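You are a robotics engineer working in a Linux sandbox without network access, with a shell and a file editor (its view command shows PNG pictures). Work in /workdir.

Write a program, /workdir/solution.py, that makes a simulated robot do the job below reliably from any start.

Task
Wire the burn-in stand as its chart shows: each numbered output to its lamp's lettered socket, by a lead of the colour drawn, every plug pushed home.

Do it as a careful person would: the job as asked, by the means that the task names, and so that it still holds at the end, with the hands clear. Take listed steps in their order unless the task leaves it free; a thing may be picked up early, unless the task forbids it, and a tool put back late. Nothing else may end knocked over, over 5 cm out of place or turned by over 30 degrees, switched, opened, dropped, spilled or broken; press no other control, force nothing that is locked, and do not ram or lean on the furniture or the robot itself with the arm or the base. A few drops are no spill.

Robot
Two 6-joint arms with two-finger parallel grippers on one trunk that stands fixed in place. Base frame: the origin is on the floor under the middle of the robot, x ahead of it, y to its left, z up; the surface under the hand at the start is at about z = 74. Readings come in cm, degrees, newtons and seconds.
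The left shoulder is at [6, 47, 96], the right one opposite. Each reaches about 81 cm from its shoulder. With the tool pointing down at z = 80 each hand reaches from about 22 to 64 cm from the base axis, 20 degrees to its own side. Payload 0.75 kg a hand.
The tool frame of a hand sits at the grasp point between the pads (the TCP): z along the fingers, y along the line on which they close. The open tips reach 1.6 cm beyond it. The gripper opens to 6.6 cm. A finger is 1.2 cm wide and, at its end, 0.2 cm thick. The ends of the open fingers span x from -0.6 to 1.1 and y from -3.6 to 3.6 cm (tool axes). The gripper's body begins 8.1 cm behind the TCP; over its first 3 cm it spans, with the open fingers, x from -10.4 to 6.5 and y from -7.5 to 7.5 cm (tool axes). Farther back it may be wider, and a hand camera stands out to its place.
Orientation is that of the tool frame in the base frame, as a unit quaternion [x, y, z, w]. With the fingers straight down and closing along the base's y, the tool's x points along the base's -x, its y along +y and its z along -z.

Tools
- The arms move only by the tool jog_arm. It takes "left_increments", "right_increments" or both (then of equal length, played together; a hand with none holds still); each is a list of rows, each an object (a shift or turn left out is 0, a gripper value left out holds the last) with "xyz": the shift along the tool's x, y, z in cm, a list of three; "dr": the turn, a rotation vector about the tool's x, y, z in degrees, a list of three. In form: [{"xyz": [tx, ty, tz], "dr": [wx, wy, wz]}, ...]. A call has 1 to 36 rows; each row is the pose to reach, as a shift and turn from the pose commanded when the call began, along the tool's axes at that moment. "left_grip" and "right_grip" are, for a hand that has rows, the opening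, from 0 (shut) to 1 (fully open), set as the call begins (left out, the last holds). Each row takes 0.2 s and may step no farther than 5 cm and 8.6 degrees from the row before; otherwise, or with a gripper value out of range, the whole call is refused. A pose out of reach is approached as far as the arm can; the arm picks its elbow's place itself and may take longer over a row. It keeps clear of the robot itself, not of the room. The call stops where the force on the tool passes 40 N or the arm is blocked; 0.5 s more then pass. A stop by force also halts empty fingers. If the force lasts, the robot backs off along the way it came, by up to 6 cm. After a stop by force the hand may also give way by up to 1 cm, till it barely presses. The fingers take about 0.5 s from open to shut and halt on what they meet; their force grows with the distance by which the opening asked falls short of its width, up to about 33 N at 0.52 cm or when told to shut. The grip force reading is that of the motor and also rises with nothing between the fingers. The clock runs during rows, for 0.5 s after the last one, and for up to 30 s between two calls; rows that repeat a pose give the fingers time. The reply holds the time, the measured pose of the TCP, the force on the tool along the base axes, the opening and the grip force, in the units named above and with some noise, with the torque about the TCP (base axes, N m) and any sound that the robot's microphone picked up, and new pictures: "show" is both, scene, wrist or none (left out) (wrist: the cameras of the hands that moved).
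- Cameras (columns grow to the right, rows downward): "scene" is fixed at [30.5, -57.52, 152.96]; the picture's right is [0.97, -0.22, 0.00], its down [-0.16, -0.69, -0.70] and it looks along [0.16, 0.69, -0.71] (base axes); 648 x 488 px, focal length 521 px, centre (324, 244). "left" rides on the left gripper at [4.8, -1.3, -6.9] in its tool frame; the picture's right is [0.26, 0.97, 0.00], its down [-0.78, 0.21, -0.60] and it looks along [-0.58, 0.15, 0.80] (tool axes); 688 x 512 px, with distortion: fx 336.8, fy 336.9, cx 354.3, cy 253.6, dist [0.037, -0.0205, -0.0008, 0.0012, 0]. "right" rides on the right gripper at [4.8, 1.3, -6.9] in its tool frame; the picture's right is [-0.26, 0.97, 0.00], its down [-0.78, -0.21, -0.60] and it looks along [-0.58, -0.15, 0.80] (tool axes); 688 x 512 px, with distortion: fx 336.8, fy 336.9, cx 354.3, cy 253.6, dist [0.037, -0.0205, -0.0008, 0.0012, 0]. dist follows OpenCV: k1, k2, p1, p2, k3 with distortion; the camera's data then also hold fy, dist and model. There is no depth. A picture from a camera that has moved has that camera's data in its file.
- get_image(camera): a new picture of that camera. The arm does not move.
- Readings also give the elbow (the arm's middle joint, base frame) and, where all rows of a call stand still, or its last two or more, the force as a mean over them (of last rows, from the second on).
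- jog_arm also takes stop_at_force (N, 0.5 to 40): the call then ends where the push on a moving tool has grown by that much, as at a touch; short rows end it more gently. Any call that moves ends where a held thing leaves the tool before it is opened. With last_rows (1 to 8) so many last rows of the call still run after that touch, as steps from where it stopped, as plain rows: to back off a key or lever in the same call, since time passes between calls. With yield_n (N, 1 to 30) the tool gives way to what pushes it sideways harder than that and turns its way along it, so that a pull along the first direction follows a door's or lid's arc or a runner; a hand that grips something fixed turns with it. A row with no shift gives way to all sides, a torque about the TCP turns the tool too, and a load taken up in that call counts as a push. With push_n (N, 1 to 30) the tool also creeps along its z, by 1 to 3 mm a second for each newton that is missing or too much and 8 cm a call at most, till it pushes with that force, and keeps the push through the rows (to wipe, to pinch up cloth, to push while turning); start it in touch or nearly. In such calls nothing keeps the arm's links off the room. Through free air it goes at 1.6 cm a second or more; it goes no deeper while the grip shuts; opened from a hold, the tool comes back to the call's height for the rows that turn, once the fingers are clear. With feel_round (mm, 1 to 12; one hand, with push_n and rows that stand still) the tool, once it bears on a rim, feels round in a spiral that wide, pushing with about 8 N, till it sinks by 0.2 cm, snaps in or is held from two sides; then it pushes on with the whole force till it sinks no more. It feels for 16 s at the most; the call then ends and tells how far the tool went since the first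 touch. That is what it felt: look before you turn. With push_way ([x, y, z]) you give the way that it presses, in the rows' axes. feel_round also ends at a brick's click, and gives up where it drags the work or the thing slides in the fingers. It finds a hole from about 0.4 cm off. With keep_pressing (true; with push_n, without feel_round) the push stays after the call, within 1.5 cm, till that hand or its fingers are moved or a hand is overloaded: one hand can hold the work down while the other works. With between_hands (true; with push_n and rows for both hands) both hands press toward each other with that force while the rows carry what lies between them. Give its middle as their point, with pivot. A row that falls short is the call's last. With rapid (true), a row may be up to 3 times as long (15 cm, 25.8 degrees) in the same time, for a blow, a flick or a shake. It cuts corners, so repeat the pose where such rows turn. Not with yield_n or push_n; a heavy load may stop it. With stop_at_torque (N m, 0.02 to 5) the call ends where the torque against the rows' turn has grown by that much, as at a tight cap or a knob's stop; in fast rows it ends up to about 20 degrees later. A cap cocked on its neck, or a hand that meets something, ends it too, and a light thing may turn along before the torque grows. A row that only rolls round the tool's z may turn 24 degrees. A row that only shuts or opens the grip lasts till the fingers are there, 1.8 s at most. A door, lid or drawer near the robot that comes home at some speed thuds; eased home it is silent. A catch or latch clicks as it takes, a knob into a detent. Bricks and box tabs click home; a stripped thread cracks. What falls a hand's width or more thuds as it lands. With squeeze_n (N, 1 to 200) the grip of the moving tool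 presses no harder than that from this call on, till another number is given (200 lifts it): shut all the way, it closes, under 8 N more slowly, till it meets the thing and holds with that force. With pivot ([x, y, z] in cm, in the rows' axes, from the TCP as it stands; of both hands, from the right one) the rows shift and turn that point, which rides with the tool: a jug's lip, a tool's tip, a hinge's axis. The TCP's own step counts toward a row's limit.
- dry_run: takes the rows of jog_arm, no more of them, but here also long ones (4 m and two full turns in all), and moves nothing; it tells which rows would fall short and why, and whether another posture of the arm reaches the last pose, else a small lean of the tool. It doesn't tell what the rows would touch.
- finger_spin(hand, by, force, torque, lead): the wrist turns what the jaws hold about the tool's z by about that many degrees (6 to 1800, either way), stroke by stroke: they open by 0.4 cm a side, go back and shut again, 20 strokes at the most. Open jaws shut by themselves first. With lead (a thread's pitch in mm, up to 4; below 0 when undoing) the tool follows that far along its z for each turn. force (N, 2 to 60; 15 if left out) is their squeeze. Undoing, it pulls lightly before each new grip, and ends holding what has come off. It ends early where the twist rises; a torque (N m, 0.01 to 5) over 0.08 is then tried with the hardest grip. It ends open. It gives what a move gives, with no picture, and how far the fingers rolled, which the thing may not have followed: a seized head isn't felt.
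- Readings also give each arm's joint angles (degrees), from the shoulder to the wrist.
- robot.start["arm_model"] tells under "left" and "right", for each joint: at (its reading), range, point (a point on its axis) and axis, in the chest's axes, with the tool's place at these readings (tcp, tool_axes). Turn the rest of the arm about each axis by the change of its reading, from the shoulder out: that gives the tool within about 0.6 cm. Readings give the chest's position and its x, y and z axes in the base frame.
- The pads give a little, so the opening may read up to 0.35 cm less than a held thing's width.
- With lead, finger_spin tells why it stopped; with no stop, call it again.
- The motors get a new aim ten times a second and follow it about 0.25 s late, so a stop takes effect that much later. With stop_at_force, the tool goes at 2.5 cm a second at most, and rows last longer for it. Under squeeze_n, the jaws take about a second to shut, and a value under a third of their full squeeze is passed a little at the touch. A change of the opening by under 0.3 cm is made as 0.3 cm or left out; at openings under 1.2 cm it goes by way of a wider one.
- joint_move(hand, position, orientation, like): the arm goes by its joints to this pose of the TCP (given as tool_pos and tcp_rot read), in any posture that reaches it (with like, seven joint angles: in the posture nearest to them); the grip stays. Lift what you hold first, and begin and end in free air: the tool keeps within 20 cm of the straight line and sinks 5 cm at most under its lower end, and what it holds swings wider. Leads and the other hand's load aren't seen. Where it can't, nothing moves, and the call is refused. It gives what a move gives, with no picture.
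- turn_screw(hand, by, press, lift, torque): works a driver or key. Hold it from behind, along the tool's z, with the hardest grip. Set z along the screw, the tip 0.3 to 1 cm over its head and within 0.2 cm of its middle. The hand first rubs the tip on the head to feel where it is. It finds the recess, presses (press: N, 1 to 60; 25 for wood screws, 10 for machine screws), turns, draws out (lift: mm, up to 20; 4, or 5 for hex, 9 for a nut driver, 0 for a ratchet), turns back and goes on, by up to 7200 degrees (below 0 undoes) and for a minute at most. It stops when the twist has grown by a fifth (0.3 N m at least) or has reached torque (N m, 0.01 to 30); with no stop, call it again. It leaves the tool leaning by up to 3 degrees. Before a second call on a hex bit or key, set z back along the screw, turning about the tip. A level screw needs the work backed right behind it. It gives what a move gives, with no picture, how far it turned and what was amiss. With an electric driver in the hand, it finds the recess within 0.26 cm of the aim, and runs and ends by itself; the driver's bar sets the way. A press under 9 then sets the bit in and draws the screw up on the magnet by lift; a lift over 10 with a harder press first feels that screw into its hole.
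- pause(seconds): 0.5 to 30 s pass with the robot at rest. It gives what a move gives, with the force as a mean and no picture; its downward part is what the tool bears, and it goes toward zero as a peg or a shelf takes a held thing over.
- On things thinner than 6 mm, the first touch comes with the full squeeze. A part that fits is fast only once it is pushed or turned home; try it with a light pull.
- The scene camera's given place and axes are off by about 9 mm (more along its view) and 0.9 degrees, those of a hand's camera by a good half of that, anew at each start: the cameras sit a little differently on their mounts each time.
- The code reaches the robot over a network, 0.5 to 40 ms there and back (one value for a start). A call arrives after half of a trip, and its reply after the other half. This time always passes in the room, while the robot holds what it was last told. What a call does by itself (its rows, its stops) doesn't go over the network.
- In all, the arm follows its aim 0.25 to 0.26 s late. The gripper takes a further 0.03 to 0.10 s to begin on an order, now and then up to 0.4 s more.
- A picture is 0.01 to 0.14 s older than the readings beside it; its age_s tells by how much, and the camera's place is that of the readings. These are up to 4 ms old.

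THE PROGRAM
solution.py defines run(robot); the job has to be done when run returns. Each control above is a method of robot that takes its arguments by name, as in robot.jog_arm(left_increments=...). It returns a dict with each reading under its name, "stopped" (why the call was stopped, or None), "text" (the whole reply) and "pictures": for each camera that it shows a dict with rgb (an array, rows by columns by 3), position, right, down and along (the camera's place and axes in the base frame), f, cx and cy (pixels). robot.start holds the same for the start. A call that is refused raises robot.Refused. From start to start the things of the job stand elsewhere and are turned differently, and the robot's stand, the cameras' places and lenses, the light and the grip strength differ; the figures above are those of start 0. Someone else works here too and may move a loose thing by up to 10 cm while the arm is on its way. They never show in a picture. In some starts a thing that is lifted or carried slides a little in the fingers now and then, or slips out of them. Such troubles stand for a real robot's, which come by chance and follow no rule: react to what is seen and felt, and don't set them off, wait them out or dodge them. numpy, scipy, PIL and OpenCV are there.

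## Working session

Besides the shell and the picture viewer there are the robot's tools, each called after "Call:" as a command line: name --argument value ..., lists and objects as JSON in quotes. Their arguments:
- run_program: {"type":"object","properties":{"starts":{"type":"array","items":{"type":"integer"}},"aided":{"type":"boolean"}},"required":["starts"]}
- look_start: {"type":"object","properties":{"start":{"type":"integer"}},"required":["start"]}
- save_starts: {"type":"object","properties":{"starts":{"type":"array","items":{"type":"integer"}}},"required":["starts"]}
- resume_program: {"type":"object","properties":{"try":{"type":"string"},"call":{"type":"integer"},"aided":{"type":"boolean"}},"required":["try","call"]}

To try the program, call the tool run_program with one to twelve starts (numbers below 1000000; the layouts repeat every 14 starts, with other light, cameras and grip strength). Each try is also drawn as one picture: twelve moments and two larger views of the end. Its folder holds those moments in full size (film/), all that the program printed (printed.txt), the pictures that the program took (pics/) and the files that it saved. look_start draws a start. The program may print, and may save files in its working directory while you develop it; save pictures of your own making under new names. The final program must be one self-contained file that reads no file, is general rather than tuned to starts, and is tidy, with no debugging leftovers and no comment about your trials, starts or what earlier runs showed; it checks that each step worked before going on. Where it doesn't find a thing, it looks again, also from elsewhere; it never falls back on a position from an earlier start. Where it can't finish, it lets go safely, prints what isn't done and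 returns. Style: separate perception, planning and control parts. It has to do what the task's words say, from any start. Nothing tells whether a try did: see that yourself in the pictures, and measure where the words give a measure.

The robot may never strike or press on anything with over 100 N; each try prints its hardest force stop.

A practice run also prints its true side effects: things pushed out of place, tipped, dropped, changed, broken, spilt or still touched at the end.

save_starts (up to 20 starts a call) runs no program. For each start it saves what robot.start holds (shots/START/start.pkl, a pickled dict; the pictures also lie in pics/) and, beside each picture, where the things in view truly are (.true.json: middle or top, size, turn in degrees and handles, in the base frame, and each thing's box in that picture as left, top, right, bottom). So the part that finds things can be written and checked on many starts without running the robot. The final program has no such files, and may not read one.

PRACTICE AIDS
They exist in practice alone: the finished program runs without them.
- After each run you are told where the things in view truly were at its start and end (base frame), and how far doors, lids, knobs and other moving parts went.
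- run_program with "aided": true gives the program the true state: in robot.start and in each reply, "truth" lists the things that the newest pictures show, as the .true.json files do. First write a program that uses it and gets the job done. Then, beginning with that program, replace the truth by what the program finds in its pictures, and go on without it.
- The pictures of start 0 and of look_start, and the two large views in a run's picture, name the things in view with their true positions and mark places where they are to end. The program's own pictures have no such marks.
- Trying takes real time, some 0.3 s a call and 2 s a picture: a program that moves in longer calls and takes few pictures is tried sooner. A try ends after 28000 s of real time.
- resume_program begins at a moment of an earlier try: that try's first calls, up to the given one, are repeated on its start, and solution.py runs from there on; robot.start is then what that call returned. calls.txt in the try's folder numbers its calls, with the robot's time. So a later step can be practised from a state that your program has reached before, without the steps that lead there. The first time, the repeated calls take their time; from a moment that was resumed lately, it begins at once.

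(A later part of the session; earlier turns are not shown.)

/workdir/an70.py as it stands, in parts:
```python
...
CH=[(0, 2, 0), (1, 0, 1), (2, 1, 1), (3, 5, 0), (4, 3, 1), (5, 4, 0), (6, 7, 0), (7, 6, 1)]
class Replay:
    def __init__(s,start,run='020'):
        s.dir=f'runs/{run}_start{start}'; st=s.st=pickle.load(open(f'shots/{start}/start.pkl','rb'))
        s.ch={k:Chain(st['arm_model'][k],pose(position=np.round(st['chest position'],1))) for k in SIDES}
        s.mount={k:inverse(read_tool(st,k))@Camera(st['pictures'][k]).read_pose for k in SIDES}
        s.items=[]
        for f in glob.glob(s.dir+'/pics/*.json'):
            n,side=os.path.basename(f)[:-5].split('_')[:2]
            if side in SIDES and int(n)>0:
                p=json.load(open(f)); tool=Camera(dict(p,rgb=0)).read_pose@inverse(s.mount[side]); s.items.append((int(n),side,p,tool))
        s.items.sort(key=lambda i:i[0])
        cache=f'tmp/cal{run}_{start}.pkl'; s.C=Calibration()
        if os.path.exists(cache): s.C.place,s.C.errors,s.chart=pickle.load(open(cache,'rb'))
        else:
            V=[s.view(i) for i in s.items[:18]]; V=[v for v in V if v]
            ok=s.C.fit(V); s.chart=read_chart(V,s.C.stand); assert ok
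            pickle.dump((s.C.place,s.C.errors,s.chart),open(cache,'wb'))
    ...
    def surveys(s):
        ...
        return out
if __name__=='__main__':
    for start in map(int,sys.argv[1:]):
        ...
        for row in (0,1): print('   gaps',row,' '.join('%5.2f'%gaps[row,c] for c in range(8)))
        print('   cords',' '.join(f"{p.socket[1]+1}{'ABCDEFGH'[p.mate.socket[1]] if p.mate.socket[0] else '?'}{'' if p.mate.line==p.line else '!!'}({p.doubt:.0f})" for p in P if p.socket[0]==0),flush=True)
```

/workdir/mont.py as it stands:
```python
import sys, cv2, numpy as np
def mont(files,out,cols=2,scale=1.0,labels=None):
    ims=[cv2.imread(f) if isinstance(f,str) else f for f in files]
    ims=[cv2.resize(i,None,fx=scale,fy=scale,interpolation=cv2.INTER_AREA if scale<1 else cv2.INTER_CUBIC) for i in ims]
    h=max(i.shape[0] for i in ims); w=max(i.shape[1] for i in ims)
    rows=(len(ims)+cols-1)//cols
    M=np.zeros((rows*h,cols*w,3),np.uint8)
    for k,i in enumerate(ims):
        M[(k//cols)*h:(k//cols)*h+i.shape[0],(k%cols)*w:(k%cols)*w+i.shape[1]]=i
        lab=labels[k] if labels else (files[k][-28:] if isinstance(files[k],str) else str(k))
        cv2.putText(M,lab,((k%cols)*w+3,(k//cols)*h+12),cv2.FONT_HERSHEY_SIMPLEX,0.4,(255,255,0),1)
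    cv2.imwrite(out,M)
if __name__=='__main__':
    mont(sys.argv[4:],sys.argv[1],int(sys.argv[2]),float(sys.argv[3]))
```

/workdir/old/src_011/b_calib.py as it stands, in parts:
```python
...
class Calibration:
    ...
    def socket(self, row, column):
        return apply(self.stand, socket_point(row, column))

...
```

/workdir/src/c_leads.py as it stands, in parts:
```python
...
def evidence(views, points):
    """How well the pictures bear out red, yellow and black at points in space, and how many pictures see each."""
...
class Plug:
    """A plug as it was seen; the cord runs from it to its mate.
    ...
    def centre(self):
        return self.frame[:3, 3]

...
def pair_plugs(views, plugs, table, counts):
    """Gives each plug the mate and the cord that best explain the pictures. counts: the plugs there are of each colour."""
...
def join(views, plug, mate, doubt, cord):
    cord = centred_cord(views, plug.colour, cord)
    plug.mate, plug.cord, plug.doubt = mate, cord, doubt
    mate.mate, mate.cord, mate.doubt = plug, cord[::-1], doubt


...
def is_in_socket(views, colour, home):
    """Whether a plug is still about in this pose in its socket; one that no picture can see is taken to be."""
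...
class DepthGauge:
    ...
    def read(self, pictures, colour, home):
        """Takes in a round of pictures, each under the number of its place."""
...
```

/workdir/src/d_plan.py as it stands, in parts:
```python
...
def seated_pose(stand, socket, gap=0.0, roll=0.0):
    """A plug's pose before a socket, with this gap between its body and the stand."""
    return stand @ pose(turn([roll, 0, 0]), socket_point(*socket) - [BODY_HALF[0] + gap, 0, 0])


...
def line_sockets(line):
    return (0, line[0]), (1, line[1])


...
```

Call:
run_program --starts '[82,83,84,85,86,87,88,89,90,91]'

```text
start 82: the program ran to its end; ended at 2316 s after 823 calls; force stops 0; side effects: none; picture: runs/022_start82/film.png
truly, at the start (base frame, cm): red lead middle [26.0, 21.3, 74.5]; red plug middle [35.4, 19.4, 74.7], turned -116.0 degrees; red plug middle [33.3, 15.2, 74.6], turned -116.0 degrees; yellow lead middle [29.9, 24.2, 74.3]; yellow plug middle [37.9, 29.2, 74.6], turned -74.0 degrees; yellow plug middle [39.5, 24.9, 74.6], turned -72.0 degrees; yellow lead middle [27.7, -23.5, 74.3]; yellow plug middle [36.3, -19.3, 74.6], turned -78.0 degrees; yellow plug middle [37.2, -23.8, 74.6], turned -78.0 degrees; red lead middle [30.5, 32.9, 74.3]; red plug middle [37.2, 39.7, 74.6], turned -59.0 degrees; red plug middle [39.6, 35.7, 74.6], turned -59.0 degrees; yellow lead middle [25.7, 8.6, 74.3]; yellow plug middle [35.3, 8.0, 74.6], turned -108.0 degrees; yellow plug middle [33.8, 3.6, 74.6], turned -108.0 degrees; red lead middle [27.7, -7.2, 74.3]
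truly, at the end (base frame, cm): red lead middle [39.7, -4.3, 79.2]; red plug middle [44.2, 5.7, 77.0], turned -90.0 degrees; red plug middle [50.2, -12.2, 82.8], turned -90.0 degrees; yellow lead middle [40.8, 31.8, 77.3]; yellow plug middle [50.2, 32.8, 82.8], turned -90.0 degrees; yellow plug middle [44.2, 23.8, 77.0], turned -90.0 degrees; yellow lead middle [40.0, -22.7, 77.6]; yellow plug middle [44.2, -30.2, 77.0], turned -91.0 degrees; red lead middle [39.6, 22.6, 79.3]; red plug middle [44.2, 32.7, 77.0], turned -90.0 degrees; red plug middle [50.2, 14.7, 82.8], turned -90.0 degrees; yellow lead middle [39.1, 21.6, 78.5]; yellow plug middle [50.2, 23.7, 82.8], turned -89.0 degrees; yellow plug middle [44.2, 14.7, 77.0], turned -90.0 degrees; red lead middle [39.2, -5.5, 78.4]; red plug middle [50.2, -3.2, 82.8], turned -90.0 degrees

start 83: the program ran to its end; ended at 4890 s after 1381 calls; force stops 1, the hardest at 40 N; side effects: none; picture: runs/022_start83/film.png
truly, at the start (base frame, cm): red lead middle [33.8, 13.2, 74.3]; red plug middle [43.3, 12.3, 74.6], turned -110.0 degrees; red plug middle [41.8, 8.0, 74.6], turned -110.0 degrees; yellow lead middle [26.0, 24.3, 74.3]; yellow plug middle [35.1, 21.7, 74.6], turned -120.0 degrees; yellow plug middle [32.8, 17.7, 74.6], turned -120.0 degrees; yellow lead middle [35.3, -30.2, 74.3]; yellow plug middle [43.3, -25.0, 74.6], turned -71.0 degrees; yellow plug middle [44.8, -29.4, 74.6], turned -71.0 degrees; red lead middle [35.6, 38.2, 74.3]; red plug middle [45.0, 39.1, 74.6], turned -99.0 degrees; red plug middle [44.4, 34.6, 74.6], turned -99.0 degrees; yellow lead middle [28.5, 3.3, 74.4]; yellow plug middle [38.0, 2.5, 74.6], turned -109.0 degrees; yellow plug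 middle [36.5, -1.9, 74.7], turned -109.0 degrees; red lead middle [36.0, -2.3, 74.3]
truly, at the end (base frame, cm): red lead middle [44.7, -9.5, 79.0]; red plug middle [49.2, 0.7, 77.0], turned -90.0 degrees; red plug middle [55.2, -17.3, 82.8], turned -90.0 degrees; yellow lead middle [44.8, 26.2, 77.8]; yellow plug middle [55.2, 27.7, 82.8], turned -90.0 degrees; yellow plug middle [49.2, 18.8, 77.0], turned -90.0 degrees; yellow lead middle [50.2, -34.0, 82.7]; yellow plug middle [55.2, -26.3, 82.8], turned -90.0 degrees; yellow plug middle [49.2, -35.3, 77.0], turned -90.0 degrees; red lead middle [44.7, 17.7, 79.0]; red plug middle [49.2, 27.7, 77.0], turned -90.0 degrees; red plug middle [55.2, 9.7, 82.8], turned -90.0 degrees; yellow lead middle [44.5, 17.0, 78.3]; yellow plug middle [55.2, 18.7, 82.8], turned -90.0 degrees; yellow plug middle [49.2, 9.7, 77.0], turned 111.0 degrees; red lead middle [45.0, -9.7, 77.6]

start 84: the program ran to its end; ended at 2587 s after 925 calls; force stops 0; side effects: none; picture: runs/022_start84/film.png
truly, at the start (base frame, cm): red lead middle [30.0, 19.2, 74.3]; red plug middle [39.2, 21.5, 74.6], turned -90.0 degrees; red plug middle [39.2, 16.9, 74.6], turned -90.0 degrees; yellow lead middle [26.1, 29.4, 74.3]; yellow plug middle [35.5, 31.0, 74.6], turned -94.0 degrees; yellow plug middle [35.2, 26.4, 74.6], turned -94.0 degrees; yellow lead middle [29.3, -17.2, 74.4]; yellow plug middle [38.4, -14.8, 74.7], turned -90.0 degrees; yellow plug middle [38.7, -19.5, 74.6], turned -91.0 degrees; red lead middle [28.6, 37.7, 74.3]; red plug middle [35.4, 44.4, 74.6], turned -59.0 degrees; red plug middle [37.7, 40.5, 74.6], turned -59.0 degrees; yellow lead middle [35.9, 14.0, 74.3]; yellow plug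 middle [45.5, 15.9, 74.6], turned -102.0 degrees; yellow plug middle [44.6, 11.4, 74.6], turned -102.0 degrees; red lead middle [33.3, 1.1, 74.3]
truly, at the end (base frame, cm): red lead middle [44.8, 0.4, 78.9]; red plug middle [49.2, 10.7, 77.0], turned -90.0 degrees; red plug middle [55.2, -7.3, 82.8], turned -90.0 degrees; yellow lead middle [45.0, 36.3, 77.7]; yellow plug middle [55.2, 37.8, 82.8], turned -90.0 degrees; yellow plug middle [49.2, 28.8, 77.0], turned -90.0 degrees; yellow lead middle [43.8, -18.7, 79.4]; yellow plug middle [55.1, -16.3, 82.8], turned -89.0 degrees; yellow plug middle [49.2, -25.3, 77.0], turned -90.0 degrees; red lead middle [44.7, 27.5, 79.1]; red plug middle [49.2, 37.7, 77.0], turned -90.0 degrees; red plug middle [55.2, 19.8, 82.8], turned -90.0 degrees; yellow lead middle [44.2, 26.1, 78.3]; yellow plug middle [55.2, 28.8, 82.8], turned -90.0 degrees; yellow plug middle [49.2, 19.8, 77.0], turned -90.0 degrees; red lead middle [44.6, 0.1, 77.7]

start 85: the program ran to its end; ended at 2899 s after 1017 calls; force stops 0; side effects: none; picture: runs/022_start85/film.png
truly, at the start (base frame, cm): red lead middle [31.7, 24.8, 74.3]; red plug middle [41.5, 23.3, 74.6], turned -127.0 degrees; red plug middle [38.7, 19.6, 74.6], turned -127.0 degrees; yellow lead middle [28.9, 30.2, 74.3]; yellow plug middle [38.3, 32.1, 74.6], turned -93.0 degrees; yellow plug middle [38.1, 27.5, 74.6], turned -93.0 degrees; yellow lead middle [32.8, -20.6, 74.3]; yellow plug middle [41.8, -17.2, 74.6], turned -83.0 degrees; yellow plug middle [42.3, -21.8, 74.6], turned -83.0 degrees; red lead middle [37.5, 45.6, 74.3]; red plug middle [46.9, 44.3, 74.6], turned -112.0 degrees; red plug middle [45.2, 40.0, 74.6], turned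 -112.0 degrees; yellow lead middle [28.6, 14.1, 74.3]; yellow plug middle [38.0, 15.3, 74.6], turned -96.0 degrees; yellow plug middle [37.5, 10.8, 74.6], turned -96.0 degrees; red lead middle [36.1, 6.8, 74.3]
truly, at the end (base frame, cm): red lead middle [45.2, 0.0, 78.1]; red plug middle [49.2, 10.7, 77.0], turned -89.0 degrees; red plug middle [55.2, -7.2, 82.7], turned -90.0 degrees; yellow lead middle [44.8, 36.2, 77.8]; yellow plug middle [55.2, 37.7, 82.8], turned -90.0 degrees; yellow plug middle [49.2, 28.8, 77.0], turned -90.0 degrees; yellow lead middle [45.6, -17.6, 77.5]; yellow plug middle [55.1, -16.2, 82.9], turned -90.0 degrees; yellow plug middle [49.1, -25.2, 77.0], turned -90.0 degrees; red lead middle [44.7, 27.6, 79.1]; red plug middle [49.2, 37.7, 77.0], turned -90.0 degrees; red plug middle [55.2, 19.7, 82.8], turned -90.0 degrees; yellow lead middle [44.2, 26.5, 78.4]; yellow plug middle [55.2, 28.7, 82.8], turned -90.0 degrees; yellow plug middle [49.2, 19.7, 77.0], turned -89.0 degrees; red lead middle [44.8, 0.1, 77.7]

start 86: the program ran to its end; ended at 2751 s after 952 calls; force stops 0; side effects: none; picture: runs/022_start86/film.png
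truly, at the start (base frame, cm): red lead middle [27.8, 20.6, 74.6]; red plug middle [37.5, 20.4, 74.8], turned -102.0 degrees; red plug middle [36.0, 15.9, 74.6], turned -107.0 degrees; yellow lead middle [34.3, 26.0, 74.4]; yellow plug middle [42.5, 31.2, 74.6], turned -70.0 degrees; yellow plug middle [43.6, 26.7, 74.6], turned -72.0 degrees; yellow lead middle [32.7, -21.7, 74.3]; yellow plug middle [40.7, -16.9, 74.6], turned -73.0 degrees; yellow plug middle [42.3, -21.2, 74.6], turned -77.0 degrees; red lead middle [27.7, 34.3, 74.3]; red plug middle [35.1, 40.3, 74.6], turned -65.0 degrees; red plug middle [37.1, 36.2, 74.6], turned -65.0 degrees; yellow lead middle [36.2, 20.3, 74.4]; yellow plug middle [45.4, 21.4, 74.7], turned -99.0 degrees; yellow plug middle [45.4, 16.8, 74.6], turned -98.0 degrees; red lead middle [36.3, 12.0, 74.3]
truly, at the end (base frame, cm): red lead middle [44.8, 0.5, 78.9]; red plug middle [49.2, 10.8, 77.0], turned -90.0 degrees; red plug middle [55.2, -7.2, 82.8], turned -89.0 degrees; yellow lead middle [45.0, 36.0, 77.4]; yellow plug middle [55.1, 37.8, 82.9], turned -90.0 degrees; yellow plug middle [49.2, 28.8, 77.0], turned -91.0 degrees; yellow lead middle [43.9, -18.8, 78.9]; yellow plug middle [55.2, -16.2, 82.8], turned -90.0 degrees; yellow plug middle [49.2, -25.3, 77.0], turned -89.0 degrees; red lead middle [44.7, 27.4, 79.2]; red plug middle [49.1, 37.8, 77.0], turned -90.0 degrees; red plug middle [55.1, 19.7, 82.8], turned -89.0 degrees; yellow lead middle [44.3, 26.6, 78.1]; yellow plug middle [55.1, 28.8, 82.8], turned -90.0 degrees; yellow plug middle [49.2, 19.8, 77.0], turned -90.0 degrees; red lead middle [44.8, 0.0, 77.3]

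start 87: the program ran to its end; ended at 4527 s after 1435 calls; force stops 0; side effects: none; picture: runs/022_start87/film.png
truly, at the start (base frame, cm): red lead middle [33.3, 16.0, 74.4]; red plug middle [40.4, 22.3, 74.6], turned -63.0 degrees; red plug middle [42.6, 18.3, 74.6], turned -62.0 degrees; yellow lead middle [29.1, 33.6, 74.3]; yellow plug middle [38.3, 31.4, 74.6], turned -117.0 degrees; yellow plug middle [36.2, 27.3, 74.6], turned -117.0 degrees; yellow lead middle [30.5, -16.2, 74.5]; yellow plug middle [40.0, -15.9, 74.6], turned -104.0 degrees; yellow plug middle [38.8, -21.2, 74.8], turned -109.0 degrees; red lead middle [26.6, 42.1, 74.3]; red plug middle [36.2, 41.8, 74.6], turned -106.0 degrees; red plug middle [34.9, 37.4, 74.6], turned -106.0 degrees; yellow lead middle [33.1, 11.9, 74.4]; yellow plug middle [42.3, 13.7, 74.7], turned -94.0 degrees; yellow plug middle [42.3, 9.1, 74.6], turned -93.0 degrees; red lead middle [27.5, -0.9, 74.5]
truly, at the end (base frame, cm): red lead middle [46.2, 0.9, 79.6]; red plug middle [49.2, 10.7, 77.0], turned 90.0 degrees; red plug middle [55.2, -7.2, 82.8], turned 90.0 degrees; yellow lead middle [45.3, 29.9, 80.2]; yellow plug middle [55.2, 37.7, 82.8], turned -90.0 degrees; yellow plug middle [49.2, 28.7, 77.0], turned -90.0 degrees; yellow lead middle [45.1, -17.7, 77.4]; yellow plug middle [55.2, -16.2, 82.8], turned -91.0 degrees; yellow plug middle [49.2, -25.2, 77.0], turned -91.0 degrees; red lead middle [45.2, 27.3, 78.2]; red plug middle [49.2, 37.7, 77.0], turned -90.0 degrees; red plug middle [55.2, 19.7, 82.8], turned -90.0 degrees; yellow lead middle [43.8, 25.3, 79.9]; yellow plug middle [55.2, 28.7, 82.8], turned -90.0 degrees; yellow plug middle [49.1, 19.8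, 77.0], turned -91.0 degrees; red lead middle [45.3, -2.0, 79.7]

start 88: the program ran to its end; ended at 2527 s after 888 calls; force stops 0; side effects: none; picture: runs/022_start88/film.png
truly, at the start (base frame, cm): red lead middle [28.1, 23.9, 74.3]; red plug middle [37.6, 23.2, 74.6], turned -108.0 degrees; red plug middle [36.2, 18.9, 74.6], turned -108.0 degrees; yellow lead middle [33.3, 29.8, 74.3]; yellow plug middle [41.9, 34.0, 74.6], turned -78.0 degrees; yellow plug middle [42.8, 29.5, 74.6], turned -78.0 degrees; yellow lead middle [32.0, -18.5, 74.3]; yellow plug middle [41.1, -15.7, 74.6], turned -87.0 degrees; yellow plug middle [41.3, -20.3, 74.6], turned -87.0 degrees; red lead middle [34.6, 37.2, 74.3]; red plug middle [42.3, 42.8, 74.6], turned -68.0 degrees; red plug middle [44.0, 38.5, 74.6], turned -68.0 degrees; yellow lead middle [35.9, 9.3, 74.3]; yellow plug middle [44.2, 13.3, 74.6], turned -73.0 degrees; yellow plug middle [45.6, 8.9, 74.6], turned -73.0 degrees; red lead middle [27.7, 4.2, 74.4]
truly, at the end (base frame, cm): red lead middle [44.7, 0.4, 79.0]; red plug middle [49.2, 10.7, 77.0], turned -90.0 degrees; red plug middle [55.2, -7.3, 82.8], turned -89.0 degrees; yellow lead middle [45.2, 36.5, 77.7]; yellow plug middle [55.2, 37.8, 82.9], turned -90.0 degrees; yellow plug middle [49.2, 28.8, 77.0], turned -90.0 degrees; yellow lead middle [45.0, -17.7, 77.6]; yellow plug middle [55.2, -16.2, 82.8], turned -91.0 degrees; red lead middle [44.8, 27.5, 79.0]; red plug middle [49.2, 37.7, 77.0], turned -90.0 degrees; red plug middle [55.2, 19.8, 82.8], turned -90.0 degrees; yellow lead middle [44.4, 27.4, 79.5]; yellow plug middle [55.2, 28.8, 82.8], turned -90.0 degrees; yellow plug middle [49.1, 19.7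, 77.1], turned -90.0 degrees; red lead middle [45.0, 0.3, 77.5]; red plug middle [55.1, 1.8, 82.8], turned -92.0 degrees

start 89: the program ran to its end; ended at 2578 s after 908 calls; force stops 0; side effects: none; picture: runs/022_start89/film.png
truly, at the start (base frame, cm): red lead middle [26.1, 19.6, 74.3]; red plug middle [35.5, 21.0, 74.6], turned -96.0 degrees; red plug middle [35.0, 16.5, 74.6], turned -96.0 degrees; yellow lead middle [30.4, 30.8, 75.6]; yellow plug middle [39.1, 32.2, 74.6], turned -109.0 degrees; yellow plug middle [37.6, 27.8, 74.6], turned -109.0 degrees; yellow lead middle [35.7, -17.1, 74.3]; yellow plug middle [44.9, -14.7, 74.6], turned -90.0 degrees; yellow plug middle [45.0, -19.3, 74.6], turned -90.0 degrees; red lead middle [23.7, 32.9, 74.3]; red plug middle [30.2, 39.8, 74.6], turned -57.0 degrees; red plug middle [32.7, 36.0, 74.7], turned -59.0 degrees; yellow lead middle [27.9, 8.3, 74.3]; yellow plug middle [36.5, 12.4, 74.6], turned -79.0 degrees; yellow plug middle [37.4, 7.9, 74.6], turned -79.0 degrees; red lead middle [36.5, 6.0, 74.3]
truly, at the end (base frame, cm): red lead middle [44.7, 0.5, 79.2]; red plug middle [49.2, 10.7, 77.0], turned -90.0 degrees; red plug middle [55.2, -7.3, 82.8], turned -90.0 degrees; yellow lead middle [46.3, 35.8, 79.0]; yellow plug middle [55.2, 37.7, 82.8], turned -90.0 degrees; yellow plug middle [49.2, 28.8, 77.0], turned -91.0 degrees; yellow lead middle [45.2, -17.7, 77.4]; yellow plug middle [55.2, -16.2, 82.8], turned -90.0 degrees; yellow plug middle [49.2, -25.3, 77.0], turned -90.0 degrees; red lead middle [49.4, 28.1, 81.2]; red plug middle [49.2, 37.7, 77.0], turned -89.0 degrees; red plug middle [55.2, 19.7, 82.8], turned -90.0 degrees; yellow lead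 middle [44.1, 26.9, 79.0]; yellow plug middle [55.2, 28.7, 82.8], turned -90.0 degrees; yellow plug middle [49.2, 19.7, 77.0], turned -90.0 degrees; red lead middle [44.5, -1.9, 78.6]

start 90: the program ran to its end; ended at 2669 s after 926 calls; force stops 0; side effects: none; picture: runs/022_start90/film.png
truly, at the start (base frame, cm): red lead middle [30.0, 10.2, 74.3]; red plug middle [39.2, 8.0, 74.6], turned -119.0 degrees; red plug middle [37.1, 3.9, 74.6], turned -118.0 degrees; yellow lead middle [27.3, 16.1, 74.4]; yellow plug middle [36.9, 16.7, 74.6], turned -98.0 degrees; yellow plug middle [36.0, 12.2, 74.7], turned -101.0 degrees; yellow lead middle [34.9, -34.7, 74.4]; yellow plug middle [44.9, -31.9, 74.6], turned -86.0 degrees; yellow plug middle [43.3, -36.5, 74.6], turned -81.0 degrees; red lead middle [36.3, 24.8, 74.3]; red plug middle [42.2, 32.3, 74.6], turned -53.0 degrees; red plug middle [45.0, 28.6, 74.6], turned -53.0 degrees; yellow lead middle [34.5, 1.7, 74.3]; yellow plug middle [44.1, -0.1, 74.6], turned -121.0 degrees; yellow plug middle [41.7, -4.1, 74.6], turned -121.0 degrees; red lead middle [35.7, -18.7, 74.4]
truly, at the end (base frame, cm): red lead middle [44.7, -14.5, 79.1]; red plug middle [49.2, -4.3, 77.0], turned -90.0 degrees; red plug middle [55.1, -22.3, 82.8], turned -90.0 degrees; yellow lead middle [44.8, 21.2, 77.8]; yellow plug middle [55.2, 22.8, 82.8], turned -91.0 degrees; yellow plug middle [49.2, 13.8, 77.0], turned -90.0 degrees; yellow lead middle [46.6, -32.4, 79.5]; yellow plug middle [55.1, -31.2, 82.9], turned 90.0 degrees; yellow plug middle [49.2, -40.3, 77.0], turned 91.0 degrees; red lead middle [44.7, 12.6, 78.9]; red plug middle [49.2, 22.7, 77.0], turned -89.0 degrees; red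 plug middle [55.2, 4.7, 82.8], turned -90.0 degrees; yellow lead middle [44.2, 11.2, 78.2]; yellow plug middle [55.2, 13.7, 82.8], turned -89.0 degrees; yellow plug middle [49.2, 4.7, 77.0], turned -89.0 degrees; red lead middle [44.9, -14.8, 77.6]

start 91: the program ran to its end; ended at 2763 s after 958 calls; force stops 0; side effects: none; picture: runs/022_start91/film.png
truly, at the start (base frame, cm): red lead middle [29.3, 23.5, 74.4]; red plug middle [38.4, 20.7, 74.6], turned -122.0 degrees; red plug middle [36.0, 16.6, 74.7], turned -124.0 degrees; yellow lead middle [32.7, 33.5, 74.3]; yellow plug middle [42.2, 32.8, 74.6], turned -108.0 degrees; yellow plug middle [40.7, 28.4, 74.6], turned -108.0 degrees; yellow lead middle [28.3, -22.3, 74.3]; yellow plug middle [36.5, -17.4, 74.6], turned -73.0 degrees; yellow plug middle [37.8, -21.8, 74.6], turned -73.0 degrees; red lead middle [32.5, 44.7, 74.3]; red plug middle [42.1, 44.8, 74.6], turned -103.0 degrees; red plug middle [41.0, 40.3, 74.6], turned -103.0 degrees; yellow lead middle [34.0, 16.0, 74.3]; yellow plug middle [43.4, 15.1, 74.6], turned -112.0 degrees; yellow plug middle [41.9, 10.7, 74.6], turned -110.0 degrees; red lead middle [31.5, 5.1, 74.3]
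truly, at the end (base frame, cm): red lead middle [45.0, 0.5, 78.3]; red plug middle [49.2, 10.7, 77.0], turned -89.0 degrees; red plug middle [55.2, -7.2, 82.8], turned -90.0 degrees; yellow lead middle [45.3, 36.5, 77.3]; yellow plug middle [55.1, 37.8, 82.8], turned -92.0 degrees; yellow plug middle [49.2, 28.8, 77.0], turned -90.0 degrees; yellow lead middle [45.6, -17.7, 77.5]; yellow plug middle [55.2, -16.3, 82.8], turned -90.0 degrees; yellow plug middle [49.2, -25.2, 77.0], turned -90.0 degrees; red lead middle [44.8, 27.4, 79.0]; red plug middle [49.2, 37.7, 77.0], turned -89.0 degrees; red plug middle [55.2, 19.7, 82.8], turned -89.0 degrees; yellow lead middle [44.4, 26.3, 78.0]; yellow plug middle [55.2, 28.7, 82.8], turned -90.0 degrees; yellow plug middle [49.2, 19.7, 77.0], turned -89.0 degrees; red lead middle [44.6, 0.1, 77.9]
```

Call:
save_starts --starts '[82,83,84,85,86,87,88,89,90,91]'

```text
shots/82: start.pkl, pics/000_scene.true.json, pics/000_right.true.json, pics/000_left.true.json
shots/83: start.pkl, pics/000_scene.true.json, pics/000_right.true.json, pics/000_left.true.json
shots/84: start.pkl, pics/000_scene.true.json, pics/000_right.true.json, pics/000_left.true.json
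shots/85: start.pkl, pics/000_scene.true.json, pics/000_right.true.json, pics/000_left.true.json
shots/86: start.pkl, pics/000_scene.true.json, pics/000_right.true.json, pics/000_left.true.json
shots/87: start.pkl, pics/000_scene.true.json, pics/000_right.true.json, pics/000_left.true.json
shots/88: start.pkl, pics/000_scene.true.json, pics/000_right.true.json, pics/000_left.true.json
shots/89: start.pkl, pics/000_scene.true.json, pics/000_right.true.json, pics/000_left.true.json
shots/90: start.pkl, pics/000_scene.true.json, pics/000_right.true.json, pics/000_left.true.json
shots/91: start.pkl, pics/000_scene.true.json, pics/000_right.true.json, pics/000_left.true.json
```

```bash
cd /workdir && for s in 82 83 84 85 86 87 88 89 90 91; do echo "== $s: [$(cat runs/022_start$s/printed.txt | head -5)]"; done; cmp solution.py runs/022_start82/solution.py && echo same program
```

```text
== 82: []
== 83: []
== 84: []
== 85: []
== 86: []
== 87: []
== 88: []
== 89: []
== 90: []
== 91: []
same program
```

View /workdir/runs/022_start83/film.png

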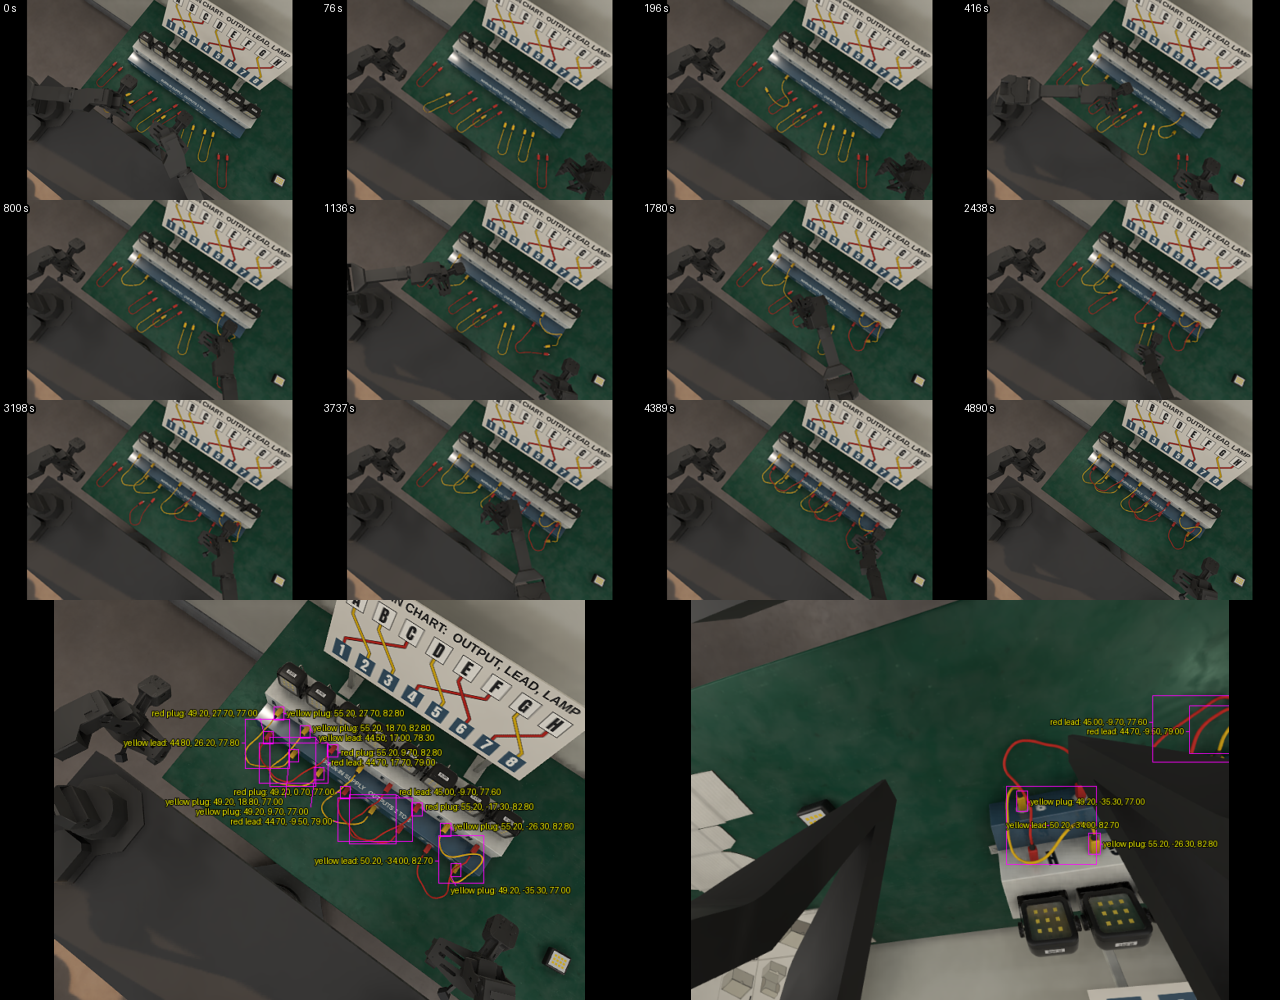

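```bash
cd /workdir && cat > an80.py <<'EOF'
src=open('an70.py').read().rsplit("if __name__",1)[0].replace("run='020'","run='022'")
exec(src)
for start in map(int,sys.argv[1:]):
    R=Replay(start); S=R.surveys()[-1]; stand=R.C.stand
    V=[v for v in map(R.view,S[-28:] if len(S)<=28 else S[-14:]) if v]
    P=[Plug(l[2],seated_pose(stand,sk),socket=sk,line=l) for l in CH for sk in line_sockets(l)]
    n=sum(bool(is_in_socket(V,p.colour,p.frame) and evidence(V,p.centre[None])[0][0,p.colour]>0.5) for p in P)
    pair_plugs(V,P,R.C.table,[8,8])
    print(start,'chart',R.chart and R.chart==CH,'plugs seen',n,'cords',' '.join(f"{p.socket[1]+1}{'ABCDEFGH'[p.mate.socket[1]] if p.mate.socket[0] else '?'}{'' if p.mate.line==p.line else '!!'}({p.doubt:.0f})" for p in P if p.socket[0]==0),flush=True)
EOF
(OMP_NUM_THREADS=1 timeout 280 python3 an80.py 83 82 84 85 86 > tmp/a1.txt 2>&1 &  OMP_NUM_THREADS=1 timeout 280 python3 an80.py 87 88 89 90 91 > tmp/a2.txt 2>&1; wait); cat tmp/a1.txt tmp/a2.txt
python3 - <<'EOF'
import glob,cv2,numpy as np
from mont import mont
S=range(82,92); ims=[np.clip(cv2.imread(sorted(glob.glob(f'runs/022_start{s}/film/*.png'))[-1])*1.3,0,255).astype(np.uint8) for s in S]
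mont(ims,'tmp/m.png',4,0.75,[str(s) for s in S])
EOF
```

```text
83 chart True plugs seen 16 cords 1C(4) 2A(5) 3B(5) 4F(5) 5D(5) 6E(5) 7H(5) 8G(40)
82 chart True plugs seen 16 cords 1C(4) 2A(5) 3B(4) 4F(4) 5D(6) 6E(5) 7H(6) 8G(5)
84 chart True plugs seen 16 cords 1C(4) 2A(5) 3B(5) 4F(5) 5D(5) 6E(5) 7H(6) 8G(5)
85 chart True plugs seen 16 cords 1C(5) 2A(5) 3B(5) 4F(4) 5D(5) 6E(5) 7H(5) 8G(5)
86 chart True plugs seen 16 cords 1C(4) 2A(5) 3B(5) 4F(5) 5D(5) 6E(5) 7H(5) 8G(5)
87 chart True plugs seen 16 cords 1C(6) 2A(8) 3B(6) 4F(14) 5D(5) 6E(36) 7H(5) 8G(5)
88 chart True plugs seen 16 cords 1C(5) 2A(6) 3B(6) 4F(5) 5D(6) 6E(5) 7H(5) 8G(5)
89 chart True plugs seen 16 cords 1C(11) 2A(10) 3B(5) 4F(5) 5D(43) 6E(6) 7H(5) 8G(5)
90 chart True plugs seen 16 cords 1C(4) 2A(5) 3B(5) 4F(5) 5D(10) 6E(5) 7H(5) 8G(7)
91 chart True plugs seen 16 cords 1C(5) 2A(5) 3B(6) 4F(5) 5D(6) 6E(5) 7H(5) 8G(5)
```

View /workdir/tmp/m.png

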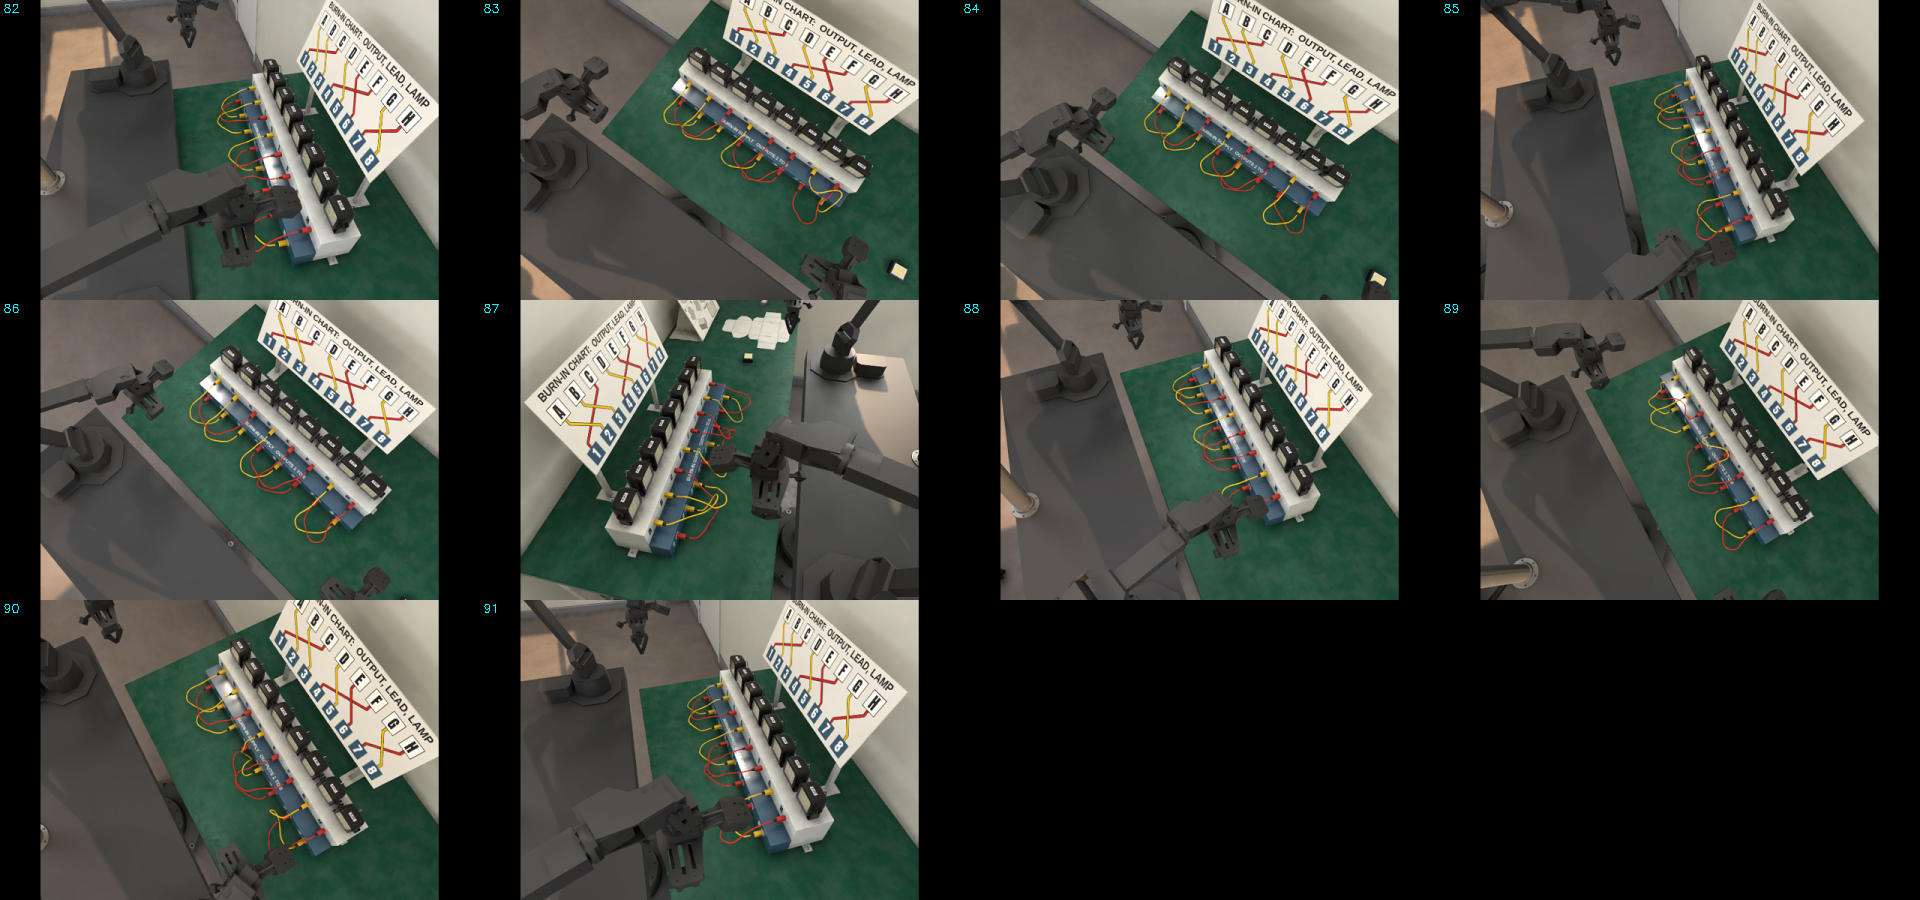

